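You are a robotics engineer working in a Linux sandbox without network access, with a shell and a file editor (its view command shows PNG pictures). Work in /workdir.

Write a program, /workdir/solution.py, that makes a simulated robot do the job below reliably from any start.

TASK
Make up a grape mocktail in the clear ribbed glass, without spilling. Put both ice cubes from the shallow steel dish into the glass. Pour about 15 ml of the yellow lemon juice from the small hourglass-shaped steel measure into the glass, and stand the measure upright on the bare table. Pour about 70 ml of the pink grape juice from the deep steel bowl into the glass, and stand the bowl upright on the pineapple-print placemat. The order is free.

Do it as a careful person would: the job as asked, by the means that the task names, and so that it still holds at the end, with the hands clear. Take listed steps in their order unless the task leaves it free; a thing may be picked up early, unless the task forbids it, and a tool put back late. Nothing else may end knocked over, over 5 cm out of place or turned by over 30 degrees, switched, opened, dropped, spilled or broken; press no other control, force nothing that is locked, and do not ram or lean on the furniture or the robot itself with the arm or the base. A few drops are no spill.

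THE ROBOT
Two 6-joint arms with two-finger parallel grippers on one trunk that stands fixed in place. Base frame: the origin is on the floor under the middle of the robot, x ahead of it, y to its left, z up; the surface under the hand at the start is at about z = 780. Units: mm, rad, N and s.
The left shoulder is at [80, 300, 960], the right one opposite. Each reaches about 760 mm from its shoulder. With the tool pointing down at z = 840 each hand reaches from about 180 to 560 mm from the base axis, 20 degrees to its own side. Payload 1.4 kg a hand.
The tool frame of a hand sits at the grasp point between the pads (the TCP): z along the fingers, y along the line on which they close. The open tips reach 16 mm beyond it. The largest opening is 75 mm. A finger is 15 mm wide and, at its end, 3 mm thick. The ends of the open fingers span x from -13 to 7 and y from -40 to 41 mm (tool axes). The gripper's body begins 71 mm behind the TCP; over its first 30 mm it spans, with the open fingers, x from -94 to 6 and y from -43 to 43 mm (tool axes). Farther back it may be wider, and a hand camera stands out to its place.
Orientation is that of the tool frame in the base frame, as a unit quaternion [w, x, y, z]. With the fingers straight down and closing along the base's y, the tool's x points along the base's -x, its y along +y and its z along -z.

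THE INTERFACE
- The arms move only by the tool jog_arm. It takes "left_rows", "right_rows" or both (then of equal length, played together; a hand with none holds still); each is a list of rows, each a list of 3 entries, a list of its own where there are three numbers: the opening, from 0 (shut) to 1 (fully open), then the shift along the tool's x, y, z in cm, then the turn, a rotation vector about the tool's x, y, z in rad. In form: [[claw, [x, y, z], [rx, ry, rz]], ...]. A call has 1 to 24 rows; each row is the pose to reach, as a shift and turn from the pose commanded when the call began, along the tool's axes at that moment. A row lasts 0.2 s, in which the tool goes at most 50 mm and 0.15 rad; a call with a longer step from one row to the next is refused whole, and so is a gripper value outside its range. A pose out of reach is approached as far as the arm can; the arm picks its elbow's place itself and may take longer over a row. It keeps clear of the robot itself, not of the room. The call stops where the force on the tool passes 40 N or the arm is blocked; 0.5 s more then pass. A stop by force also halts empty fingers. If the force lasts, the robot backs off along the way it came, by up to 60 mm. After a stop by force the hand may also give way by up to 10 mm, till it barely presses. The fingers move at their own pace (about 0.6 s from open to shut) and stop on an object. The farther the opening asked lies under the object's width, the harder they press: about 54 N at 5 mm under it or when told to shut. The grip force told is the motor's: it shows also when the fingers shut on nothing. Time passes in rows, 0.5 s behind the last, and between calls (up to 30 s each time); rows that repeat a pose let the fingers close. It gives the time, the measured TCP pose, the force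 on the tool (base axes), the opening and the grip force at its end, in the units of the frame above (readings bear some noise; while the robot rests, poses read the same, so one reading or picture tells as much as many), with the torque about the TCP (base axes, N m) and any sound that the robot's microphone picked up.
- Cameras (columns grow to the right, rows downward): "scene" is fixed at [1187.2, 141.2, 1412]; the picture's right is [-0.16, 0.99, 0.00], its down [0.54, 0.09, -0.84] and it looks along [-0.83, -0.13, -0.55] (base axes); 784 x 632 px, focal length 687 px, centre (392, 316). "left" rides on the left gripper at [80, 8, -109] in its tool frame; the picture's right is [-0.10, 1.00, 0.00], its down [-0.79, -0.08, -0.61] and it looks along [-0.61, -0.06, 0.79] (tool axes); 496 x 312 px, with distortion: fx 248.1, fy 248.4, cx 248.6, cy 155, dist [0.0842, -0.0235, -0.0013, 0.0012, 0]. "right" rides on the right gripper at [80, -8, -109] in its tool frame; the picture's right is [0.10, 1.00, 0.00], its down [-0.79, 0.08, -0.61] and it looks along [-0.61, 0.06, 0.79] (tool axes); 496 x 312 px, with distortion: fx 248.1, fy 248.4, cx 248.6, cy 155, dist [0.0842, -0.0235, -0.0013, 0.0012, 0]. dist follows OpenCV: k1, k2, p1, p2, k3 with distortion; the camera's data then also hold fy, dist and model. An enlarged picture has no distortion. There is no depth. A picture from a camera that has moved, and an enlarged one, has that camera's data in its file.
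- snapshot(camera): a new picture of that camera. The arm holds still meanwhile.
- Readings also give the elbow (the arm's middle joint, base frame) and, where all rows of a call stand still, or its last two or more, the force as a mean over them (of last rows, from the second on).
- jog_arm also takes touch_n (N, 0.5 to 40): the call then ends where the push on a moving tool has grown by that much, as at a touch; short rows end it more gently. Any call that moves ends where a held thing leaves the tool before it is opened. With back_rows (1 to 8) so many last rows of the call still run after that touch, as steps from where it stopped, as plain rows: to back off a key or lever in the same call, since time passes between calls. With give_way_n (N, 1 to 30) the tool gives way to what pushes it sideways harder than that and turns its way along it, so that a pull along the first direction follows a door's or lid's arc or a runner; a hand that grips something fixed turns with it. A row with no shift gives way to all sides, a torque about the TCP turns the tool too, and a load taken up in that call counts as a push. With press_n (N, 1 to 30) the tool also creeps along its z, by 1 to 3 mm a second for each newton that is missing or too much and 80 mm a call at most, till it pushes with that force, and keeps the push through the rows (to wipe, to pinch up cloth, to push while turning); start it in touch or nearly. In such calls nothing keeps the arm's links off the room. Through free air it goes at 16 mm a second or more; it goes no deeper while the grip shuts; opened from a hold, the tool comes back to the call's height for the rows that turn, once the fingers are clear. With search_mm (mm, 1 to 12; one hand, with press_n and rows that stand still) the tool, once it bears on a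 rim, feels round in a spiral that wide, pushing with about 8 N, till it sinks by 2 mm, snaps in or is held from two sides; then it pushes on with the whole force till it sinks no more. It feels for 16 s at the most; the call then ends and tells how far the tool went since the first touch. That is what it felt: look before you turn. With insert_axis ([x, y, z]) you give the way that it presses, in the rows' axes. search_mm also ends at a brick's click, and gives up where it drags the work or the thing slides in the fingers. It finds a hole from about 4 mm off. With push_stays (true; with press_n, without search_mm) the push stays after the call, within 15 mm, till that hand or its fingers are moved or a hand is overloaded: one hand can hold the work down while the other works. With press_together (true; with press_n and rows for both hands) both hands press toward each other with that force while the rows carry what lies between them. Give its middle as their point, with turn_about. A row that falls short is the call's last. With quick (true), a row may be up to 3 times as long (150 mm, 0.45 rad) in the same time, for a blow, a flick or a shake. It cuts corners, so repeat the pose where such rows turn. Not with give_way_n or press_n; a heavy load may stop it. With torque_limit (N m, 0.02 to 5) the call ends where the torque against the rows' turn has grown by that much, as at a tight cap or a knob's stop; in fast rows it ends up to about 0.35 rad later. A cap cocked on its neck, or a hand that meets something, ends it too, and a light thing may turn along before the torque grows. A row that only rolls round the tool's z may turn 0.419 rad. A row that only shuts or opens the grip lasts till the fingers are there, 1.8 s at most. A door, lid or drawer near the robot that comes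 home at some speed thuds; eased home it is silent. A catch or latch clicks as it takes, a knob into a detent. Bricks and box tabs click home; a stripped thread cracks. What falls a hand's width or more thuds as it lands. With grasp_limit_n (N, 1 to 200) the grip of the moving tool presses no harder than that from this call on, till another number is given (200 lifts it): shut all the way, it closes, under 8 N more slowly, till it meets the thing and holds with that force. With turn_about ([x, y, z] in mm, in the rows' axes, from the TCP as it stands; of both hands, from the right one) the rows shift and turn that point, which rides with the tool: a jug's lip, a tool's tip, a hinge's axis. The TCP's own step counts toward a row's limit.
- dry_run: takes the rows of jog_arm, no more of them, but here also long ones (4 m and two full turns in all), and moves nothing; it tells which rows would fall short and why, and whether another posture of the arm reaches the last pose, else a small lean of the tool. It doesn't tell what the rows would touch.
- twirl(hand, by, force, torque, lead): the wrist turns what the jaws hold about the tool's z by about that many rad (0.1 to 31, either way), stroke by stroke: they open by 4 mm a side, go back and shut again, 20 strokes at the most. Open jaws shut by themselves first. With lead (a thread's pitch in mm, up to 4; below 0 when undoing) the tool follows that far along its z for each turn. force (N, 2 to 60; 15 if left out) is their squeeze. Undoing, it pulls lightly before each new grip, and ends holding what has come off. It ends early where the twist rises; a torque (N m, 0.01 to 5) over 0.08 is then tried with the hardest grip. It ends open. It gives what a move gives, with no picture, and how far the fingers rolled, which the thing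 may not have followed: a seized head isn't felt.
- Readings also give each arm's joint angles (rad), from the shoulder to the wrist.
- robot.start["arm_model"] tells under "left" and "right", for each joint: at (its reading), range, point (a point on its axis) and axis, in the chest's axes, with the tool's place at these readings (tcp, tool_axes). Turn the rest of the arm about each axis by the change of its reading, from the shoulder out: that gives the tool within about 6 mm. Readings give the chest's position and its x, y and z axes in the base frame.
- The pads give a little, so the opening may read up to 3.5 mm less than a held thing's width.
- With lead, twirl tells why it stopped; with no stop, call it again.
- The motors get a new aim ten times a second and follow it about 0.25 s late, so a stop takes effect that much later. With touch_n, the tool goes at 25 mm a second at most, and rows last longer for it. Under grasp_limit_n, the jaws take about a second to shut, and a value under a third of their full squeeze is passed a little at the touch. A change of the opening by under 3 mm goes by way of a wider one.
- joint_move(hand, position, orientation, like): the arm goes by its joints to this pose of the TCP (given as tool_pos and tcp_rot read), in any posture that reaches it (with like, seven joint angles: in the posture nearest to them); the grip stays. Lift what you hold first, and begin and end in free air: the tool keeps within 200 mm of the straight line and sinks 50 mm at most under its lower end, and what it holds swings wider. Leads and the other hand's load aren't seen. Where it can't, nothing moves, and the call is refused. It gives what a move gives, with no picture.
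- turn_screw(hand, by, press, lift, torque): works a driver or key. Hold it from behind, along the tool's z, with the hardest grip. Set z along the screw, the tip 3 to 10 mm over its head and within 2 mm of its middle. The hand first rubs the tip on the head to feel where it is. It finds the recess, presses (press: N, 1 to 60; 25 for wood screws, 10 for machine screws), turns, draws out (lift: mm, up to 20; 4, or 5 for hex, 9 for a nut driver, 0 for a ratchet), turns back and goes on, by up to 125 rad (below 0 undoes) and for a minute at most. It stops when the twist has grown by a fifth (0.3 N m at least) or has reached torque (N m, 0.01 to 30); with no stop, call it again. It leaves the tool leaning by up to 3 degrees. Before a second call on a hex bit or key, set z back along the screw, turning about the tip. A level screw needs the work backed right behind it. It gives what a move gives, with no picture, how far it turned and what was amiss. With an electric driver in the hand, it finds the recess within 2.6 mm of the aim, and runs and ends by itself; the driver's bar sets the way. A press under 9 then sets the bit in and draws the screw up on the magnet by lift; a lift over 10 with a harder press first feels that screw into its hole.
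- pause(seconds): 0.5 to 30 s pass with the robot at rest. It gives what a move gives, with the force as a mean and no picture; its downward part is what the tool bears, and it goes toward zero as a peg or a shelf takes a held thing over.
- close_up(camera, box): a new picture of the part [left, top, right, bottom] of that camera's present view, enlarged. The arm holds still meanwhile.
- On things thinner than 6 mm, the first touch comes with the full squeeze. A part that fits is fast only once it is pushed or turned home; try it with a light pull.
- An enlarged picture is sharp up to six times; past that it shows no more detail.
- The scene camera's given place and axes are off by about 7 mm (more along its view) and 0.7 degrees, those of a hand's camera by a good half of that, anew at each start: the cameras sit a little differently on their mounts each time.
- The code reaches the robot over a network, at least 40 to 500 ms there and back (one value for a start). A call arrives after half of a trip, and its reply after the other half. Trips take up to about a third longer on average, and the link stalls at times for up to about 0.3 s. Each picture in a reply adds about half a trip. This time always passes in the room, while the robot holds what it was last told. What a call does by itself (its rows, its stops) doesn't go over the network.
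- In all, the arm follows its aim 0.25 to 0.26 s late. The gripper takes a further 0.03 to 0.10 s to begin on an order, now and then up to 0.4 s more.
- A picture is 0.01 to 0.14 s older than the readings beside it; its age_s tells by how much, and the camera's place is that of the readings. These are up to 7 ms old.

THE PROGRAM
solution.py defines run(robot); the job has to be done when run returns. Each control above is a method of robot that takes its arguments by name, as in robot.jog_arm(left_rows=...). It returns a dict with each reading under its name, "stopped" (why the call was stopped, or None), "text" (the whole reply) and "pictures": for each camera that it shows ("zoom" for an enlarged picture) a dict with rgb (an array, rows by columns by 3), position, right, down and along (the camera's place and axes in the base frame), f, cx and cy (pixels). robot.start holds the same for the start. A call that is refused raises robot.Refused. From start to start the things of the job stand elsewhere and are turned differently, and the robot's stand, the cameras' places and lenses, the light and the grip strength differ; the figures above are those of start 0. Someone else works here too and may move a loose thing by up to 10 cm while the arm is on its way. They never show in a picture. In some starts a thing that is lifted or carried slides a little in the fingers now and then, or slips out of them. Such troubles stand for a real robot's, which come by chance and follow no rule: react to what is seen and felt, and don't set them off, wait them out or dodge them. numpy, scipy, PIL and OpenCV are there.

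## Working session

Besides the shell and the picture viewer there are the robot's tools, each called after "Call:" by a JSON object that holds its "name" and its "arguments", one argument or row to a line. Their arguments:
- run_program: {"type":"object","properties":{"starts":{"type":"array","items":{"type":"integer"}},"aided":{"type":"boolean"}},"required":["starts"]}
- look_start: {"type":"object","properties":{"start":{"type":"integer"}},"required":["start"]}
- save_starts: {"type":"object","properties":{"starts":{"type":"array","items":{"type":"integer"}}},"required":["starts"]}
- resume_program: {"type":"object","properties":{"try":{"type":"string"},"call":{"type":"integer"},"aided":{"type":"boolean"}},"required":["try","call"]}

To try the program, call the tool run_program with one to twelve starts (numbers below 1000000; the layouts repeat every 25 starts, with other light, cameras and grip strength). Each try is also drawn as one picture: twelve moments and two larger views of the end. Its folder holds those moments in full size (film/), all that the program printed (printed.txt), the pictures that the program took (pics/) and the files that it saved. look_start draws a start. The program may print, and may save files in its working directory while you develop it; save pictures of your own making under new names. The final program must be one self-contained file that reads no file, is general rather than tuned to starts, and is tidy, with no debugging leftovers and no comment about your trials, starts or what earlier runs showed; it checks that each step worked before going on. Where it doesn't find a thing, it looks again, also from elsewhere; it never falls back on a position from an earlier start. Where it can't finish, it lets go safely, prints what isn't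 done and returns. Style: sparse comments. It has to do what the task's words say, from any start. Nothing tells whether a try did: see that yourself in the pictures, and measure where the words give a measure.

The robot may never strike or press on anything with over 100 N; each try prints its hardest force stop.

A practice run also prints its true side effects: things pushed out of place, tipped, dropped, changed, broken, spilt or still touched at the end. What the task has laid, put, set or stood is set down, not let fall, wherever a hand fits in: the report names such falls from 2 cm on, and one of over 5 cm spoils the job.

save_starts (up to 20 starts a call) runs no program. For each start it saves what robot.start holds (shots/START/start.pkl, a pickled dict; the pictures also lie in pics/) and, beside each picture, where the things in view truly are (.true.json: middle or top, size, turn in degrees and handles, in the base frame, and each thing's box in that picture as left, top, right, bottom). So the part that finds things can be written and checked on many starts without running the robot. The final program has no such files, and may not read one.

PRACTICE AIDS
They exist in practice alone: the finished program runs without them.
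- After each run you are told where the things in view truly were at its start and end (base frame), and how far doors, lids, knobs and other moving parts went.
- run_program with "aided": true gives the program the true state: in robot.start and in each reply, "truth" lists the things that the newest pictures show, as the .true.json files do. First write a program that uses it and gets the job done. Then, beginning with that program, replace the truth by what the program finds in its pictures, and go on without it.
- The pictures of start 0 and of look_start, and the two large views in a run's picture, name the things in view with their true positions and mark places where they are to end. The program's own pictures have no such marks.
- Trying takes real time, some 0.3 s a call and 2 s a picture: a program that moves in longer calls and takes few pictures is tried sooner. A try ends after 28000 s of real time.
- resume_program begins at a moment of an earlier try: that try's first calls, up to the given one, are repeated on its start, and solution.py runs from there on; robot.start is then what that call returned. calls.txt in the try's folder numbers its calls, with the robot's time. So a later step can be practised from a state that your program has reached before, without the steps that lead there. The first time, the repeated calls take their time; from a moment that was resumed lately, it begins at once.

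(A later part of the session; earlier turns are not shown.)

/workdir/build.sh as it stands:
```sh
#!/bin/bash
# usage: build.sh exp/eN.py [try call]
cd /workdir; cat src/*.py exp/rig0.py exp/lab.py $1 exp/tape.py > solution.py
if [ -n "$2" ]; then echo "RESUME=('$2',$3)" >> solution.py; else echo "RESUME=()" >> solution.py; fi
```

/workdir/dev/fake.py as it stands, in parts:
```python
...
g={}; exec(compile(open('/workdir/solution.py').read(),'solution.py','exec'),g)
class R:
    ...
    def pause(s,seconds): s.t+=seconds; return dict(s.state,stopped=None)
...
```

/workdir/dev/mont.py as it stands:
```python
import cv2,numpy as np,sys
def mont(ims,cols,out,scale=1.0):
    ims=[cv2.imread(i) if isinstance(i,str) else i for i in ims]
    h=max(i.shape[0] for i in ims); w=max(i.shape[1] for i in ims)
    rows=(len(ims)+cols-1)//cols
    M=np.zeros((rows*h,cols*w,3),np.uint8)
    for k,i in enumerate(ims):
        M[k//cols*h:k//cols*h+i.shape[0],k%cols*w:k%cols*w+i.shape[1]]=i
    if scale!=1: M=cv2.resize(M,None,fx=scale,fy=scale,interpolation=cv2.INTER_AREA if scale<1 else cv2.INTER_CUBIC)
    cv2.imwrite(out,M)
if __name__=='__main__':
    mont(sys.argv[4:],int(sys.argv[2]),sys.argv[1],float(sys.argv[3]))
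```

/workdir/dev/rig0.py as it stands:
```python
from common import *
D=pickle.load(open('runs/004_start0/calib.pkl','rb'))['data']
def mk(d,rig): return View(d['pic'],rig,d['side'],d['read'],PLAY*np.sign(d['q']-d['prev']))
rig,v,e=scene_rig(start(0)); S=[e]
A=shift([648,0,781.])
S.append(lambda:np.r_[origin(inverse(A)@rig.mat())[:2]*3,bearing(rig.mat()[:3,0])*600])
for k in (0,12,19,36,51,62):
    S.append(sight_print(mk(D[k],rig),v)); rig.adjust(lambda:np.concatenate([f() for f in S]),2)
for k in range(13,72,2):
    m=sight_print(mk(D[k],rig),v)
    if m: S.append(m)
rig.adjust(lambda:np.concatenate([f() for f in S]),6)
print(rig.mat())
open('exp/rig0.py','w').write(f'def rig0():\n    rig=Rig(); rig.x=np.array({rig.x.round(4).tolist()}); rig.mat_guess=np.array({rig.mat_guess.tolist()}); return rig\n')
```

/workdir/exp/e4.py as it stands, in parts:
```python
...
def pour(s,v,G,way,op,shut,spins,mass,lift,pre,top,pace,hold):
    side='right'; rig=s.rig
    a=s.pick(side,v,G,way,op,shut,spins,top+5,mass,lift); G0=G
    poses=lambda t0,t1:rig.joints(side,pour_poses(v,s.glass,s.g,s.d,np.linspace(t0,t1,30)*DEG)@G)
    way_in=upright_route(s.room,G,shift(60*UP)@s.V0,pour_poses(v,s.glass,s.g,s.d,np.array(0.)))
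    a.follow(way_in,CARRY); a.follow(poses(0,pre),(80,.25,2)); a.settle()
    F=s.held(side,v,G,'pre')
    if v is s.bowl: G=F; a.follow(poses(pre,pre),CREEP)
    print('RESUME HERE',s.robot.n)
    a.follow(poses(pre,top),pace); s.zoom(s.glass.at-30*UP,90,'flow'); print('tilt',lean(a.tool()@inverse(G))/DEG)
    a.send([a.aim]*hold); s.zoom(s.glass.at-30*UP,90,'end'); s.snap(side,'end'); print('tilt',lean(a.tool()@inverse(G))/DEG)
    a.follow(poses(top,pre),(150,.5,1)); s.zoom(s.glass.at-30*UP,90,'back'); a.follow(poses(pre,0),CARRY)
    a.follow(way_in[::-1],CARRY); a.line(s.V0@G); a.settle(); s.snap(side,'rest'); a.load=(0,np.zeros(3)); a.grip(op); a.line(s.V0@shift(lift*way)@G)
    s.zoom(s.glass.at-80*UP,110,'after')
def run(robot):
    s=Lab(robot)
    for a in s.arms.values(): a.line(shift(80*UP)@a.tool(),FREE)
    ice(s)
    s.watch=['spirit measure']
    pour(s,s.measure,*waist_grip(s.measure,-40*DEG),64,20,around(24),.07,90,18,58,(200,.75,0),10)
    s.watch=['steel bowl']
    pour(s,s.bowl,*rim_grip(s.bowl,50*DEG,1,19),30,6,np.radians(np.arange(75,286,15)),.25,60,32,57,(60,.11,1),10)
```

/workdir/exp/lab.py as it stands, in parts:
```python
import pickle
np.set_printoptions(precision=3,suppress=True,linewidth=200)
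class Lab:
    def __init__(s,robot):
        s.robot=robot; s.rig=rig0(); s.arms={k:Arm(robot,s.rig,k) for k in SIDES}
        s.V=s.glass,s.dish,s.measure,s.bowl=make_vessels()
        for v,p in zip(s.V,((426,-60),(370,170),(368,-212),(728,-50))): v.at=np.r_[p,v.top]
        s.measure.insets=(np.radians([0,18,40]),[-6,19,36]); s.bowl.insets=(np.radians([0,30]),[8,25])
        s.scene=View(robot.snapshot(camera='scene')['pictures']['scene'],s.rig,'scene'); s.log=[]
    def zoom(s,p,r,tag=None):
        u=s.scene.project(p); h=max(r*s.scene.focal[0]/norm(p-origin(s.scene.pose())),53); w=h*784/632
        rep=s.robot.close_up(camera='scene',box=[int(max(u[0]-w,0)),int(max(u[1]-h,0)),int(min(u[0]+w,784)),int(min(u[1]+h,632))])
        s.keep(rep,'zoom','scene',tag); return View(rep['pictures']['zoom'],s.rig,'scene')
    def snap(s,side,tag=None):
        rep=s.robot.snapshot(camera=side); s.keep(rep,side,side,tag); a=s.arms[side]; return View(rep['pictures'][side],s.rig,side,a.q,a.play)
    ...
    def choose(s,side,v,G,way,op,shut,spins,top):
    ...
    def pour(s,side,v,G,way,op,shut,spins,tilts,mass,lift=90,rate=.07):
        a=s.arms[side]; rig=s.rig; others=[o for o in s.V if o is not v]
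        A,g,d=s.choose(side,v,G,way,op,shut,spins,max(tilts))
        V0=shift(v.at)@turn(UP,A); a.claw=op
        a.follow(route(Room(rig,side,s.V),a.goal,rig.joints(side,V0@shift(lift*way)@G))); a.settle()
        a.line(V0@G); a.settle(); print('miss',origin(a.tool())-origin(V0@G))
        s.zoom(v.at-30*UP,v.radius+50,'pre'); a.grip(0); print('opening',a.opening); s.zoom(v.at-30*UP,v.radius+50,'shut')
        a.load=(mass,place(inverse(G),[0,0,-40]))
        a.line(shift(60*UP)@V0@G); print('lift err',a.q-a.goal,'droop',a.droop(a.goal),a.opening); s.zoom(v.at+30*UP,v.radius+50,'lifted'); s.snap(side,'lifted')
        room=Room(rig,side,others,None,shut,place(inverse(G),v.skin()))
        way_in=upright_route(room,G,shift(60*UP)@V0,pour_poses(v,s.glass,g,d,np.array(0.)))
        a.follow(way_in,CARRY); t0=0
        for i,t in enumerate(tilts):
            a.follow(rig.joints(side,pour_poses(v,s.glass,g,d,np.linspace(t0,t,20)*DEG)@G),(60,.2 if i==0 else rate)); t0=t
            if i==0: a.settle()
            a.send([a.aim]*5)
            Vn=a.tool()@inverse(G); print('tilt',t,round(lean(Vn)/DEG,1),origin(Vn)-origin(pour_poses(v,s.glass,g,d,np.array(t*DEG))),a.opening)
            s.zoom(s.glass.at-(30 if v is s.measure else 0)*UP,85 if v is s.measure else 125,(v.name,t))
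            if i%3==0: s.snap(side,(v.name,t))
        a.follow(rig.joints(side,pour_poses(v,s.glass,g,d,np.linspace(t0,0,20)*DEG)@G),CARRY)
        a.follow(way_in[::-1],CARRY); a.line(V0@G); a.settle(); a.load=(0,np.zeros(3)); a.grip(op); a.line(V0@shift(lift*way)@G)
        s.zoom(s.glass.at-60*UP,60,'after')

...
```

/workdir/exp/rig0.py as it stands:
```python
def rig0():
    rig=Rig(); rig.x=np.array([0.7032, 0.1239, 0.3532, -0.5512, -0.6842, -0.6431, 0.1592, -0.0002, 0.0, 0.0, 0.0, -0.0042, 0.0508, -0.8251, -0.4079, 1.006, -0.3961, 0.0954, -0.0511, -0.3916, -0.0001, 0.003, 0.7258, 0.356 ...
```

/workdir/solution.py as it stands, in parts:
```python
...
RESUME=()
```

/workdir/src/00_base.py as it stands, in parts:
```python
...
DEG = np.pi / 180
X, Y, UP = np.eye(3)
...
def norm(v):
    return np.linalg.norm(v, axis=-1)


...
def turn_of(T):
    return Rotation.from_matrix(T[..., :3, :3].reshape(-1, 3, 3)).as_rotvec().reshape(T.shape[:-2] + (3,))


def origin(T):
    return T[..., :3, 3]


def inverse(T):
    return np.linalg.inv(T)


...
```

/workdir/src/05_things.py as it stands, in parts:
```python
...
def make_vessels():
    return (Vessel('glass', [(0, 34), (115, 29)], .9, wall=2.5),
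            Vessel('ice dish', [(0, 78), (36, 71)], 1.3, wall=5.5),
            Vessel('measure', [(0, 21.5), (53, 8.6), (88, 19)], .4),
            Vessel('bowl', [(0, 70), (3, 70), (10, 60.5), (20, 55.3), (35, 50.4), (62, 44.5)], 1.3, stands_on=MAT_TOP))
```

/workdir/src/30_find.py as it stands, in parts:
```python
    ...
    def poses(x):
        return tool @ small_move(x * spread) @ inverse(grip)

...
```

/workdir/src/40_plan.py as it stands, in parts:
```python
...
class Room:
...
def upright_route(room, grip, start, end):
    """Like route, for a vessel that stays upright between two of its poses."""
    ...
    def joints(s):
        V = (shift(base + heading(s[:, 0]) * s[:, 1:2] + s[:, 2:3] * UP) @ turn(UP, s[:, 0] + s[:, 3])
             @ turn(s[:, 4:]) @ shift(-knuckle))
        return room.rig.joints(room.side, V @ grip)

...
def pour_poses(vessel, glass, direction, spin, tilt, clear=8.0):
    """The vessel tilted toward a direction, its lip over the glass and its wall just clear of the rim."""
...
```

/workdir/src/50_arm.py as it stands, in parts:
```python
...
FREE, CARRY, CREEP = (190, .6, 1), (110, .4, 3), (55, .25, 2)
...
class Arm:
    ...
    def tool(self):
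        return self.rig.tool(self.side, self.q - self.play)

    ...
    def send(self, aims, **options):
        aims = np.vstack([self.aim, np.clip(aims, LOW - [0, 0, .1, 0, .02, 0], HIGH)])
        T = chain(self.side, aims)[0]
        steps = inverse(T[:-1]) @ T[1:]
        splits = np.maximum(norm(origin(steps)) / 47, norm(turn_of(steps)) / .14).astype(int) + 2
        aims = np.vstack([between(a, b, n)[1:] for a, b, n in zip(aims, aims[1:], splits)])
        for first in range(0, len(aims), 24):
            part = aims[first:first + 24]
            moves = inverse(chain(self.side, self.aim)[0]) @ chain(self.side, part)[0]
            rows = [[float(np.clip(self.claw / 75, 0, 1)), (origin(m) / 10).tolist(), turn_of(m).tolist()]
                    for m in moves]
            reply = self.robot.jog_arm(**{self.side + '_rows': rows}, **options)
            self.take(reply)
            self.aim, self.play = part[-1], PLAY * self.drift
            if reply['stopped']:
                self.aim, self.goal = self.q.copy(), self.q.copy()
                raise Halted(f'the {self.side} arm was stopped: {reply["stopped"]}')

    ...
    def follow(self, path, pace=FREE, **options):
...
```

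Call:
{"name": "run_program", "arguments": {
  "starts": [0],
  "aided": true
}}

```text
start 0: the program ran to its end; ended at 136 s after 95 calls; force stops 0; side effects: none; picture: runs/011_start0/film.png
truly, at the start (base frame, mm): ice cube middle [339.0, 197.0, 792.0], turned -104.0 degrees; ribbed glass middle [426.0, -60.0, 838.0], turned -100.0 degrees; ice cube middle [408.0, 145.0, 792.0], turned -3.0 degrees; spirit measure middle [368.0, -212.0, 824.0], turned -96.0 degrees; dark wooden table top [670.0, 0.0, 780.0], turned -90.0 degrees; steel bowl middle [728.0, -50.0, 812.0], turned 82.0 degrees; pineapple print placemat middle [648.0, 0.0, 781.0], its own corners [[468.0, 260.0, 781.0], [468.0, -260.0, 781.0], [828.0, -260.0, 781.0], [828.0, 260.0, 781.0]], 100% lying open; ice dish middle [370.0, 170.0, 798.0], turned -90.0 degrees; black grape middle [524.0, 340.0, 791.0], turned -83.0 degrees; black grape middle [515.0, 364.0, 790.0], turned -174.0 degrees; black grape middle [510.0, 391.0, 791.0], turned 67.0 degrees; black grape middle [556.0, 336.0, 791.0], turned 39.0 degrees; black grape middle [557.0, 369.0, 791.0], turned 119.0 degrees; grape dish middle [560.0, 375.0, 798.0], turned -90.0 degrees; black grape middle [586.0, 353.0, 790.0], turned -62.0 degrees; black grape middle [594.0, 331.0, 791.0], turned -145.0 degrees
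truly, at the end (base frame, mm): ribbed glass middle [426.0, -60.0, 838.0], turned -100.0 degrees; spirit measure middle [367.0, -211.0, 824.0], turned -95.0 degrees; dark wooden table top [670.0, 0.0, 780.0], turned -90.0 degrees; steel bowl middle [724.0, -51.0, 812.0], turned 82.0 degrees; pineapple print placemat middle [648.0, 0.0, 781.0], its own corners [[468.0, 260.0, 781.0], [468.0, -260.0, 781.0], [828.0, -260.0, 781.0], [828.0, 260.0, 781.0]], 100% lying open; bar spoon middle [865.0, -160.0, 784.0], turned -90.0 degrees; black grape middle [524.0, 340.0, 791.0], turned -83.0 degrees; black grape middle [515.0, 364.0, 790.0], turned -174.0 degrees; ice dish middle [370.0, 170.0, 798.0], turned -90.0 degrees; black grape middle [510.0, 391.0, 791.0], turned 67.0 degrees; black grape middle [556.0, 336.0, 791.0], turned 39.0 degrees; black grape middle [557.0, 369.0, 791.0], turned 119.0 degrees; grape dish middle [560.0, 375.0, 798.0], turned -90.0 degrees; black grape middle [586.0, 353.0, 790.0], turned -62.0 degrees; black grape middle [594.0, 331.0, 791.0], turned -145.0 degrees; wooden muddler middle [802.0, -378.0, 796.0], turned -86.0 degrees
[418.0, -54.0, 825.0], 114.0, 90, [813.0, 837.0]), ('ice cube', [420.0, -63.0, 802.0], -58.0, 0, [792.0, 813.0])]
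plan 1.121921791876016 0.6683233716524942 265.0 119.99999999999999 165.0 [-0.19   0.517  2.189  0.526 -0.728  1.411] [ 0.102  0.762  1.281  1.234 -0.728  1.337] [0.505 0.47  1.522 0.971 0.372 1.653]
opening 23.0
lift err [-0.001 -0.005  0.003  0.002 -0.002  0.001] droop [ 0.     0.002  0.002 -0.002  0.01  -0.   ] 23.0
   50 pre [('spirit measure', [450.0, -103.0, 906.0], -76.0, 19, [856.0, 956.0])]
   51 pre [('spirit measure', [450.0, -103.0, 906.0], -76.0, 19, [856.0, 956.0])]
HELD centre [ 450.007 -102.685  905.623] tilt 18.7 | tcp [ -0.419   1.011 -47.993] wall 0.2 slant 40.5 change [ 0.801  0.419 -0.72 ] [-0.138  0.501 -0.116] 23.0
RESUME HERE 51
   53 flow [('spirit measure', [451.0, -103.0, 909.0], -87.0, 58, [863.0, 955.0])]
tilt 57.77107834776997
   55 end [('spirit measure', [451.0, -103.0, 909.0], -87.0, 58, [863.0, 955.0])]
   56 end [('spirit measure', [451.0, -103.0, 909.0], -87.0, 58, [863.0, 955.0])]
tilt 57.77107834776997
   58 back [('spirit measure', [448.0, -102.0, 905.0], -75.0, 18, [855.0, 955.0])]
   62 rest [('spirit measure', [367.0, -211.0, 824.0], -95.0, 0, [780.0, 868.0])]
   65 after [('spirit measure', [367.0, -211.0, 824.0], -95.0, 0, [780.0, 868.0])]
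plan 1.1299451301282248 0.9444941785955808 239.99999999999997 119.99999999999999 165.0 [ 0.329  1.088  1.107 -0.016  0.323  0.922] [-0.008  0.278  2.15  -0.162 -0.608  0.257] [ 0.574 -0.06   2.217 -0.139  0.434 -0.324]
opening 6.0
lift err [ 0.003  0.008 -0.011  0.001  0.004  0.009] droop [ 0.     0.021  0.014  0.055  0.003 -0.016] 6.0
   75 pre [('steel bowl', [467.0, -135.0, 926.0], 129.0, 32, [858.0, 994.0])]
   76 pre [('steel bowl', [467.0, -135.0, 926.0], 129.0, 32, [858.0, 994.0])]
HELD centre [ 469.287 -133.822  927.912] tilt 31.9 | tcp [ 55.609  -0.599 -17.116] wall 33.5 slant 50.0 change [ 0.761  0.689 -0.162] [ 0.148  0.019 -0.157] 6.0
RESUME HERE 77
   79 flow [('steel bowl', [464.0, -125.0, 951.0], 132.0, 57, [869.0, 1033.0])]
tilt 57.3416748291668
   81 end [('steel bowl', [464.0, -125.0, 951.0], 132.0, 57, [869.0, 1033.0])]
   82 end [('steel bowl', [464.0, -125.0, 951.0], 132.0, 57, [869.0, 1033.0])]
tilt 57.34379740826449
   84 back [('steel bowl', [472.0, -131.0, 933.0], 128.0, 32, [866.0, 999.0])]
   92 rest [('steel bowl', [728.0, -49.0, 812.0], 82.0, 0, [781.0, 844.0])]
   95 after [('steel bowl', [724.0, -51.0, 812.0], 82.0, 0, [781.0, 843.0])]
```

```bash
cd /workdir; P=runs/011_start0; head -32 $P/printed.txt | cut -c1-200; python3 dev/mont.py view/m.png 4 .5 $(ls $P/pics/*zoom.png); python3 dev/mont.py view/m2.png 4 .8 $(ls $P/pics/*left.png | tail -n +2) $(ls $P/pics/*right.png | tail -n +2)
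```

```text
cube 1.0232884625595644
   5 above [('ice cube', [339.0, 197.0, 792.0], -104.0, 0, [782.0, 803.0]), ('ice cube', [408.0, 145.0, 792.0], -3.0, 0, [782.0, 803.0])]
   8 at [('ice cube', [339.0, 197.0, 792.0], -104.0, 0, [782.0, 803.0]), ('ice cube', [408.0, 145.0, 792.0], -3.0, 0, [782.0, 803.0])]
opening 23.6
   11 held [('ice cube', [339.0, 197.0, 792.0], -104.0, 0, [782.0, 803.0]), ('ice cube', [403.0, 146.0, 849.0], -6.0, 1, [838.0, 860.0])]
opening 23.5
drop 0.7536064894121467 [ 6.673 36.756]
   13 over glass [('ice cube', [339.0, 197.0, 792.0], -104.0, 0, [782.0, 803.0]), ('ice cube', [422.0, -60.0, 926.0], -41.0, 14, [912.0, 939.0])]
   15 in [('ice cube', [339.0, 197.0, 792.0], -104.0, 0, [782.0, 803.0]), ('ice cube', [423.0, -60.0, 877.0], -41.0, 14, [864.0, 891.0])]
   18 dropped [('ice cube', [339.0, 197.0, 792.0], -104.0, 0, [782.0, 803.0]), ('ice cube', [420.0, -63.0, 802.0], -58.0, 0, [792.0, 813.0])]
   19 dropped [('ice cube', [339.0, 197.0, 792.0], -104.0, 0, [782.0, 803.0]), ('ice cube', [420.0, -63.0, 802.0], -58.0, 0, [792.0, 813.0])]
cube 1.094808036188484
   21 above [('ice cube', [339.0, 197.0, 792.0], -104.0, 0, [782.0, 803.0]), ('ice cube', [420.0, -63.0, 802.0], -58.0, 0, [792.0, 813.0])]
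   23 at [('ice cube', [339.0, 197.0, 792.0], -104.0, 0, [782.0, 803.0]), ('ice cube', [420.0, -63.0, 802.0], -58.0, 0, [792.0, 813.0])]
opening 23.5
   26 held [('ice cube', [340.0, 197.0, 856.0], -104.0, 1, [845.0, 867.0]), ('ice cube', [420.0, -63.0, 802.0], -58.0, 0, [792.0, 813.0])]
opening 23.5
drop 0.7669186591028279 [ 6.673 36.756]
   28 over glass [('ice cube', [425.0, -62.0, 938.0], -130.0, 12, [925.0, 951.0]), ('ice cube', [420.0, -63.0, 802.0], -58.0, 0, [792.0, 813.0])]
   34 in [('ice cube', [426.0, -60.0, 883.0], -130.0, 12, [870.0, 895.0]), ('ice cube', [420.0, -63.0, 802.0], -58.0, 0, [792.0, 813.0])]
   37 dropped [('ice cube', [418.0, -54.0, 825.0], 114.0, 90, [813.0, 837.0]), ('ice cube', [420.0, -63.0, 802.0], -58.0, 0, [792.0, 813.0])]
   38 dropped [('ice cube', [418.0, -54.0, 825.0], 114.0, 90, [813.0, 837.0]), ('ice cube', [420.0, -63.0, 802.0], -58.0, 0, [792.0, 813.0])]
plan 1.121921791876016 0.6683233716524942 265.0 119.99999999999999 165.0 [-0.19   0.517  2.189  0.526 -0.728  1.411] [ 0.102  0.762  1.281  1.234 -0.728  1.337] [0.505 0.47  1.522 0.971 0.372 1.653]
opening 23.0
lift err [-0.001 -0.005  0.003  0.002 -0.002  0.001] droop [ 0.     0.002  0.002 -0.002  0.01  -0.   ] 23.0
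   50 pre [('spirit measure', [450.0, -103.0, 906.0], -76.0, 19, [856.0, 956.0])]
   51 pre [('spirit measure', [450.0, -103.0, 906.0], -76.0, 19, [856.0, 956.0])]
HELD centre [ 450.007 -102.685  905.623] tilt 18.7 | tcp [ -0.419   1.011 -47.993] wall 0.2 slant 40.5 change [ 0.801  0.419 -0.72 ] [-0.138  0.501 -0.116] 23.0
RESUME HERE 51
   53 flow [('spirit measure', [451.0, -103.0, 909.0], -87.0, 58, [863.0, 955.0])]
tilt 57.77107834776997
   55 end [('spirit measure', [451.0, -103.0, 909.0], -87.0, 58, [863.0, 955.0])]
```

View /workdir/view/m.png

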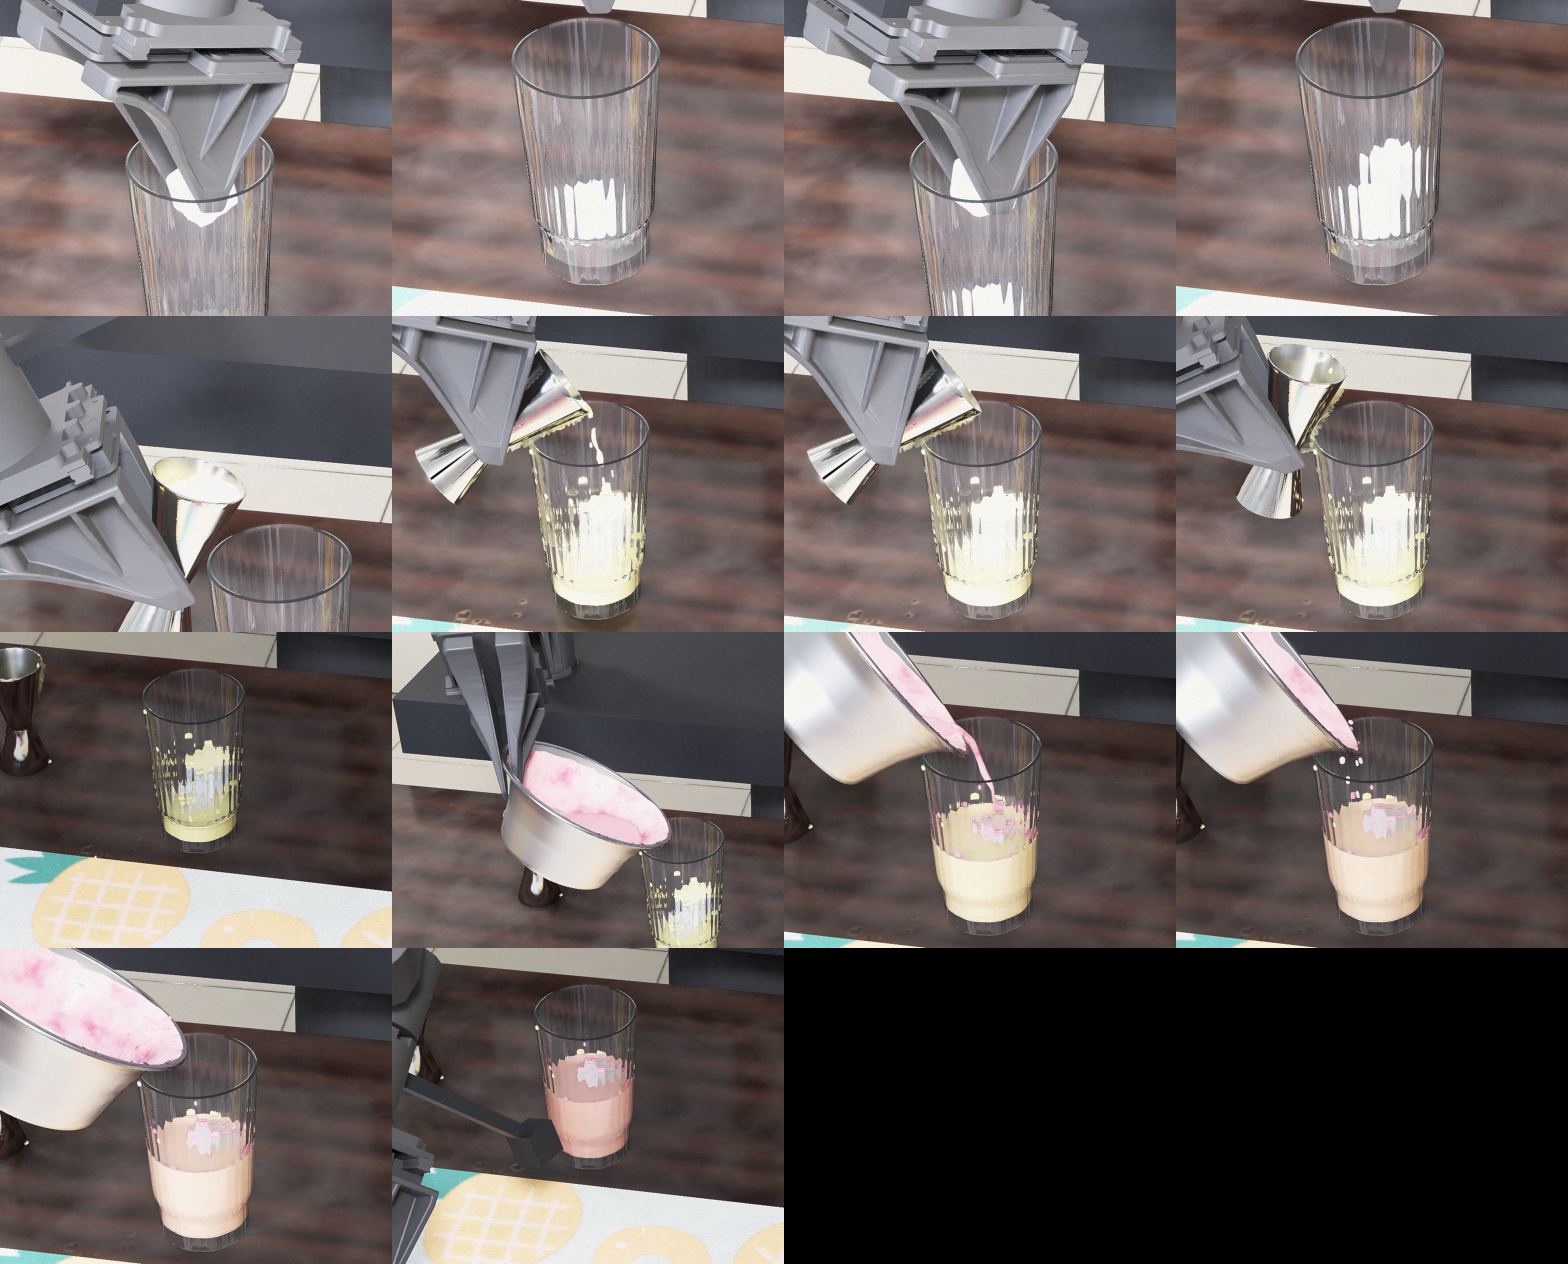

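View /workdir/view/m2.png

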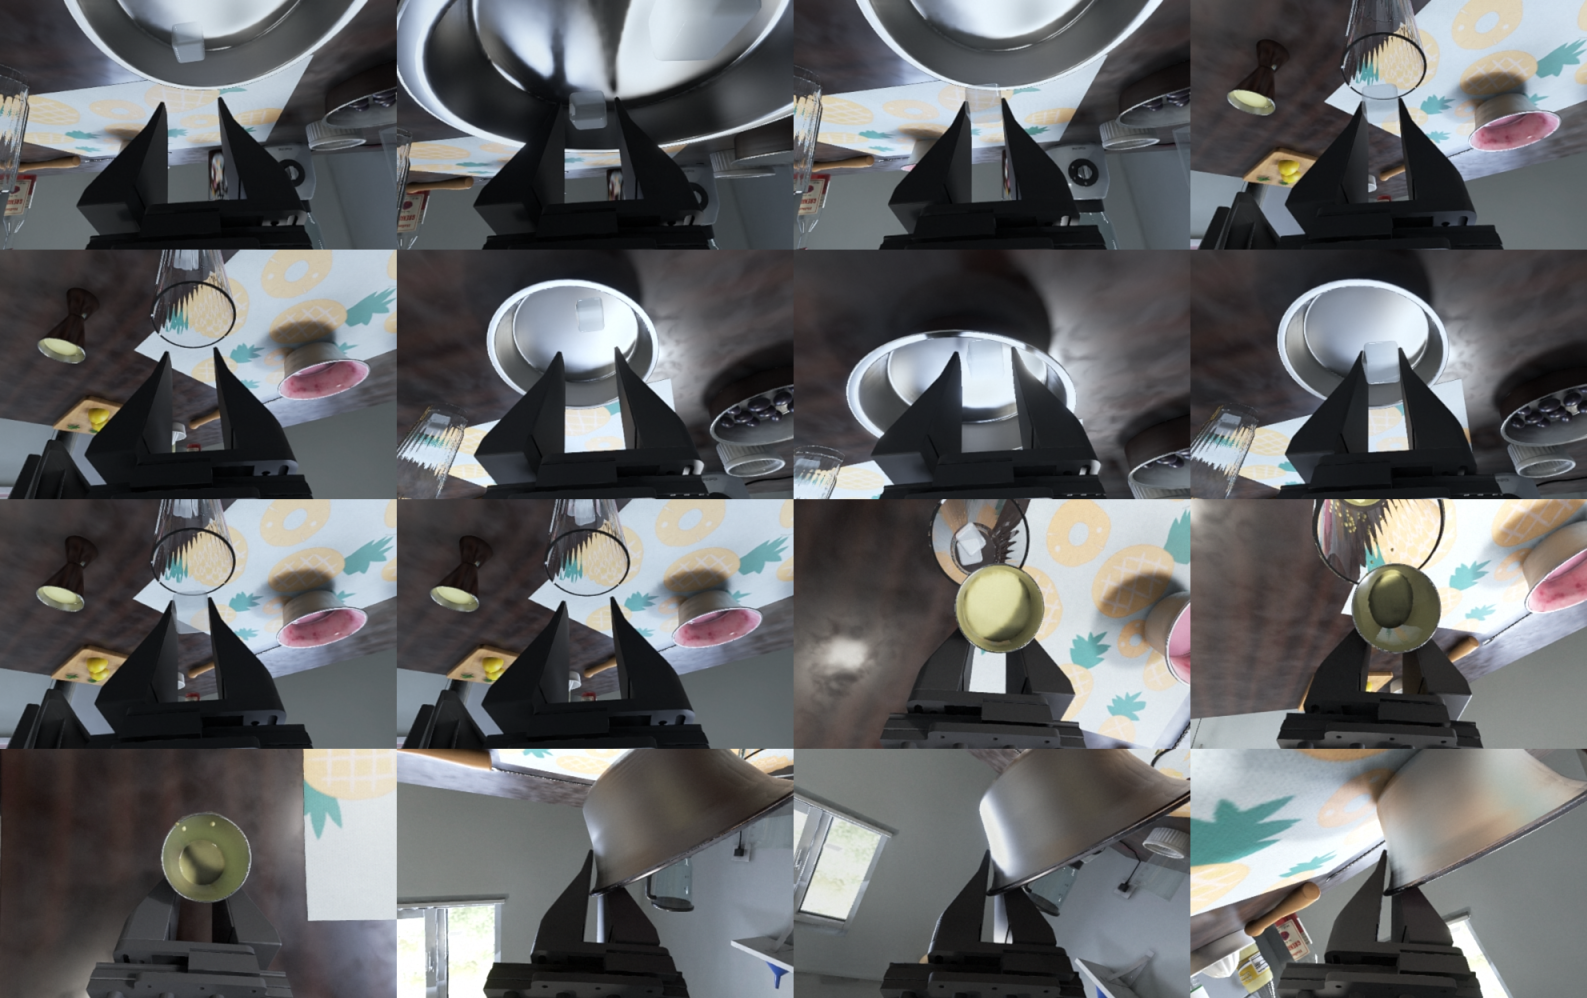

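```bash
cd /workdir && python3 - <<'E'
s=open('src/50_arm.py').read()
s=s.replace("""        splits = np.maximum(norm(origin(steps)) / 47, norm(turn_of(steps)) / .14).astype(int) + 2
""","""        longest = 3 if options.get('quick') else 1
        splits = (np.maximum(norm(origin(steps)) / 47, norm(turn_of(steps)) / .14) / longest).astype(int) + 2
""")
open('src/50_arm.py','w').write(s)
s=open('exp/e4.py').read()
s=s.replace("a.follow(poses(pre,top),pace);","a.follow(poses(pre,top),pace,**(dict(quick=True) if pace[1]>.8 else {}));")
s=s.replace("    a.follow(way_in[::-1],CARRY); a.line","""    if v.name==DUMP:
        s.robot.pause(seconds=1); s.snap(side,'rest'); s.zoom(s.glass.at-90*UP,110,'after')
        a.follow(way_in[::-1],CARRY); g=make_vessels()[0]; g.at=np.array([330,-300,850.] if v is s.measure else [600,-60,870.]); real=s.glass; s.glass=g
        _,gg,d=s.choose(side,v,G,way,op,shut,spins,100)
        a.follow(upright_route(s.room,G,a.rig.tool(side,a.goal)@inverse(G),pour_poses(v,g,gg,d,np.array(0.))),CARRY)
        a.follow(rig.joints(side,pour_poses(v,g,gg,d,np.linspace(0,100,40)*DEG)@G),(150,.6,1)); s.robot.pause(seconds=1.5); s.snap(side,'empty')
        raise SystemExit
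    a.follow(way_in[::-1],CARRY); a.line""")
s=s.replace("(200,.75,0)","(300,1.3,0)").replace("raise SystemExit","raise Done")
s=s.replace("def run(robot):","class Done(Exception): pass\ndef run(robot):\n    try: go(robot)\n    except Done: pass\ndef go(robot):")
s+="DUMP='measure'\n"
open('exp/e5.py','w').write(s)
s=open('exp/lab.py').read()
s=s.replace("import pickle\n","import pickle,builtins\ndef print(*a):\n    if not RESUME or Lab.last is None or Lab.last.robot.n>=RESUME[1]: builtins.print(*a)\n").replace("class Lab:\n    def __init__(s,robot):\n","class Lab:\n    last=None\n    def __init__(s,robot):\n        Lab.last=s\n")
open('exp/lab.py','w').write(s)
E
./build.sh exp/e5.py;  python3 dev/fake.py 2>&1 | cut -c1-220 | grep -v "^   " | tail -4; ./build.sh exp/e5.py 011_start0 51
```

```text
tilt 58.33534504280599
tilt 58.33534504280599
plan 1.121921791876016 0.8824873300046755 265.0 105.0 150.0 [-0.19   0.517  2.189  0.526 -0.728  1.411] [-0.673  0.467  1.979  1.018 -0.657  1.031] [ 0.277 -0.237  2.76   0.006  1.003  1.409]
sim time 89.70000000000003
```

Call:
{"name": "resume_program", "arguments": {
  "try": "011_start0",
  "call": 51,
  "aided": true
}}

```text
start 0: the program ran to its end; ended at 94 s after 16 calls; force stops 0; side effects: jigger tipped; spilled 9 ml or g; jigger is still touched; something was spilt; picture: runs/012_start0/film.png
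truly, at the start (base frame, mm): ice cube middle [339.0, 197.0, 792.0], turned -104.0 degrees; ribbed glass middle [426.0, -60.0, 838.0], turned -100.0 degrees; ice cube middle [408.0, 145.0, 792.0], turned -3.0 degrees; spirit measure middle [368.0, -212.0, 824.0], turned -96.0 degrees; dark wooden table top [670.0, 0.0, 780.0], turned -90.0 degrees; steel bowl middle [728.0, -50.0, 812.0], turned 82.0 degrees; pineapple print placemat middle [648.0, 0.0, 781.0], its own corners [[468.0, 260.0, 781.0], [468.0, -260.0, 781.0], [828.0, -260.0, 781.0], [828.0, 260.0, 781.0]], 100% lying open; ice dish middle [370.0, 170.0, 798.0], turned -90.0 degrees; black grape middle [524.0, 340.0, 791.0], turned -83.0 degrees; black grape middle [515.0, 364.0, 790.0], turned -174.0 degrees; black grape middle [510.0, 391.0, 791.0], turned 67.0 degrees; black grape middle [556.0, 336.0, 791.0], turned 39.0 degrees; black grape middle [557.0, 369.0, 791.0], turned 119.0 degrees; grape dish middle [560.0, 375.0, 798.0], turned -90.0 degrees; black grape middle [586.0, 353.0, 790.0], turned -62.0 degrees; black grape middle [594.0, 331.0, 791.0], turned -145.0 degrees
truly, at the end (base frame, mm): ice cube middle [418.0, -54.0, 825.0], turned 117.0 degrees; ribbed glass middle [426.0, -60.0, 838.0], turned -100.0 degrees; ice cube middle [420.0, -63.0, 802.0], turned -58.0 degrees; spirit measure middle [340.0, -339.0, 887.0], turned 177.0 degrees; steel bowl middle [728.0, -50.0, 812.0], turned 82.0 degrees; pineapple print placemat middle [648.0, 0.0, 781.0], its own corners [[468.0, 260.0, 781.0], [468.0, -260.0, 781.0], [828.0, -260.0, 781.0], [828.0, 260.0, 781.0]], 100% lying open; black grape middle [524.0, 340.0, 791.0], turned -83.0 degrees; black grape middle [515.0,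 364.0, 790.0], turned -174.0 degrees; ice dish middle [370.0, 170.0, 798.0], turned -90.0 degrees; black grape middle [510.0, 391.0, 791.0], turned 67.0 degrees; black grape middle [556.0, 336.0, 791.0], turned 39.0 degrees; black grape middle [557.0, 369.0, 791.0], turned 119.0 degrees; grape dish middle [560.0, 375.0, 798.0], turned -90.0 degrees; black grape middle [586.0, 353.0, 790.0], turned -62.0 degrees; black grape middle [594.0, 331.0, 791.0], turned -145.0 degrees; black grape middle [607.0, 369.0, 790.0], turned 50.0 degrees
   51 pre [('spirit measure', [450.0, -103.0, 906.0], -76.0, 19, [856.0, 956.0])]
HELD centre [ 450.007 -102.685  905.623] tilt 18.7 | tcp [ -0.419   1.011 -47.993] wall 0.2 slant 40.5 change [ 0.801  0.419 -0.72 ] [-0.138  0.501 -0.116] 23.0
RESUME HERE 51
   53 flow [('spirit measure', [450.0, -101.0, 909.0], -87.0, 58, [863.0, 955.0])]
tilt 57.816553491948895
   55 end [('spirit measure', [450.0, -101.0, 909.0], -87.0, 58, [863.0, 955.0])]
   56 end [('spirit measure', [450.0, -101.0, 909.0], -87.0, 58, [863.0, 955.0])]
tilt 57.820018682302916
   58 back [('spirit measure', [448.0, -102.0, 905.0], -75.0, 18, [855.0, 955.0])]
   61 rest [('spirit measure', [455.0, -112.0, 922.0], -75.0, 1, [878.0, 966.0])]
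   62 after [('spirit measure', [455.0, -112.0, 922.0], -75.0, 1, [878.0, 966.0])]
plan 1.121921791876016 0.8824873300046755 265.0 105.0 150.0 [-0.19   0.517  2.189  0.526 -0.728  1.411] [-0.673  0.467  1.979  1.018 -0.657  1.031] [ 0.277 -0.237  2.76   0.006  1.003  1.409]
   67 empty [('spirit measure', [340.0, -339.0, 887.0], 177.0, 100, [850.0, 924.0])]
```

```bash
cd /workdir; P=runs/012_start0; python3 dev/mont.py view/m.png 3 .66 $(ls $P/pics/*zoom.png) $(ls $P/pics/*right.png | tail -n 2)
```

```text
(no output)
```

View /workdir/view/m.png

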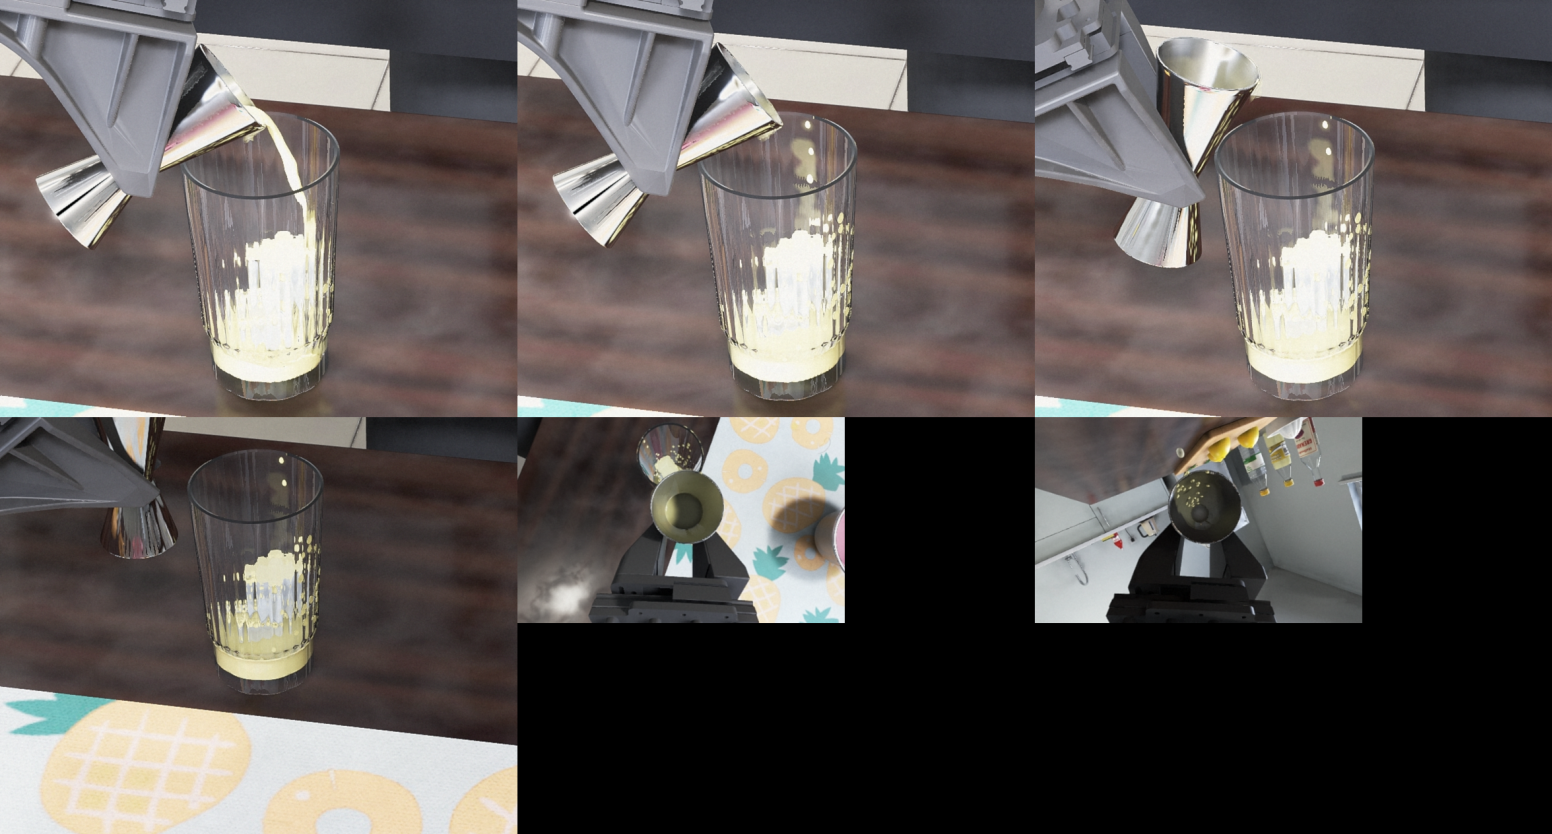

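```bash
cd /workdir && sed -e "s/(300,1.3,0)/(200,.75,0)/" -e "s/DUMP='measure'/DUMP='bowl'/" exp/e5.py > exp/e6.py; sed -i 's/spins,100)/spins,88)/; s/np.linspace(0,100,40)/np.linspace(0,88,40)/; s/\[600,-60,870.\]/[570,-60,860.]/' exp/e6.py; sed -i 's/if v is s.bowl: G=F;/if v is s.bowl: G=F if RESUME else G;/' exp/e6.py; ./build.sh exp/e6.py;  python3 dev/fake.py 2>&1 | cut -c1-220 | grep -v "^   " | tail -4; ./build.sh exp/e6.py 011_start0 77
```

```text
tilt 57.62936410776452
tilt 57.62936410776452
plan 1.1299451301282248 1.0357858582385973 239.99999999999997 105.0 165.0 [ 0.329  1.088  1.107 -0.016  0.323  0.922] [ 0.018  0.615  1.819 -0.257 -0.377  0.45 ] [ 0.655  0.583  1.678 -0.388  0.916 -0.701]
sim time 136.80000000000007
```

Call:
{"name": "resume_program", "arguments": {
  "try": "011_start0",
  "call": 77,
  "aided": true
}}

```text
start 0: the program ran to its end; ended at 139 s after 16 calls; force stops 0; side effects: juice bowl tipped; spilled 18 ml or g; juice bowl is still touched; something was spilt; picture: runs/013_start0/film.png
truly, at the start (base frame, mm): ice cube middle [339.0, 197.0, 792.0], turned -104.0 degrees; ribbed glass middle [426.0, -60.0, 838.0], turned -100.0 degrees; ice cube middle [408.0, 145.0, 792.0], turned -3.0 degrees; spirit measure middle [368.0, -212.0, 824.0], turned -96.0 degrees; dark wooden table top [670.0, 0.0, 780.0], turned -90.0 degrees; steel bowl middle [728.0, -50.0, 812.0], turned 82.0 degrees; pineapple print placemat middle [648.0, 0.0, 781.0], its own corners [[468.0, 260.0, 781.0], [468.0, -260.0, 781.0], [828.0, -260.0, 781.0], [828.0, 260.0, 781.0]], 100% lying open; ice dish middle [370.0, 170.0, 798.0], turned -90.0 degrees; black grape middle [524.0, 340.0, 791.0], turned -83.0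 degrees; black grape middle [515.0, 364.0, 790.0], turned -174.0 degrees; black grape middle [510.0, 391.0, 791.0], turned 67.0 degrees; black grape middle [556.0, 336.0, 791.0], turned 39.0 degrees; black grape middle [557.0, 369.0, 791.0], turned 119.0 degrees; grape dish middle [560.0, 375.0, 798.0], turned -90.0 degrees; black grape middle [586.0, 353.0, 790.0], turned -62.0 degrees; black grape middle [594.0, 331.0, 791.0], turned -145.0 degrees
truly, at the end (base frame, mm): ribbed glass middle [426.0, -60.0, 838.0], turned -100.0 degrees; spirit measure middle [367.0, -211.0, 824.0], turned -95.0 degrees; dark wooden table top [670.0, 0.0, 780.0], turned -90.0 degrees; steel bowl middle [593.0, -97.0, 949.0], turned 44.0 degrees; pineapple print placemat middle [648.0, 0.0, 781.0], its own corners [[468.0, 260.0, 781.0], [468.0, -260.0, 781.0], [828.0, -260.0, 781.0], [828.0, 260.0, 781.0]], 100% lying open; black grape middle [524.0, 340.0, 791.0], turned -83.0 degrees; black grape middle [515.0, 364.0, 790.0], turned -174.0 degrees; ice dish middle [370.0, 170.0, 798.0], turned -90.0 degrees; black grape middle [510.0, 391.0, 791.0], turned 67.0 degrees; black grape middle [556.0, 336.0, 791.0], turned 39.0 degrees; black grape middle [528.0, 407.0, 790.0], turned 144.0 degrees; black grape middle [557.0, 369.0, 791.0], turned 119.0 degrees; grape dish middle [560.0, 375.0, 798.0], turned -90.0 degrees; black grape middle [555.0, 395.0, 790.0], turned -19.0 degrees; black grape middle [550.0, 422.0, 790.0], turned 12.0 degrees; black grape middle [586.0, 353.0, 790.0], turned -62.0 degrees
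RESUME HERE 77
   79 flow [('steel bowl', [465.0, -124.0, 954.0], 131.0, 57, [872.0, 1035.0])]
tilt 57.199663679518416
   81 end [('steel bowl', [465.0, -124.0, 954.0], 131.0, 57, [872.0, 1035.0])]
   82 end [('steel bowl', [465.0, -124.0, 954.0], 131.0, 57, [872.0, 1035.0])]
tilt 57.198167194054875
   84 back [('steel bowl', [471.0, -131.0, 933.0], 128.0, 32, [866.0, 1000.0])]
   87 rest [('steel bowl', [474.0, -140.0, 895.0], 128.0, 1, [863.0, 927.0])]
   88 after [('steel bowl', [474.0, -140.0, 895.0], 128.0, 1, [863.0, 927.0])]
plan 1.1292679025735168 1.0326037141358444 239.99999999999997 119.99999999999999 150.0 [ 0.332  1.091  1.1   -0.008  0.326  0.921] [ 0.04   0.686  1.692 -0.204 -0.357  0.461] [ 0.603  0.56   2.042 -1.094  0.625 -0.848]
   93 empty [('steel bowl', [593.0, -97.0, 949.0], 44.0, 88, [867.0, 1031.0])]
```

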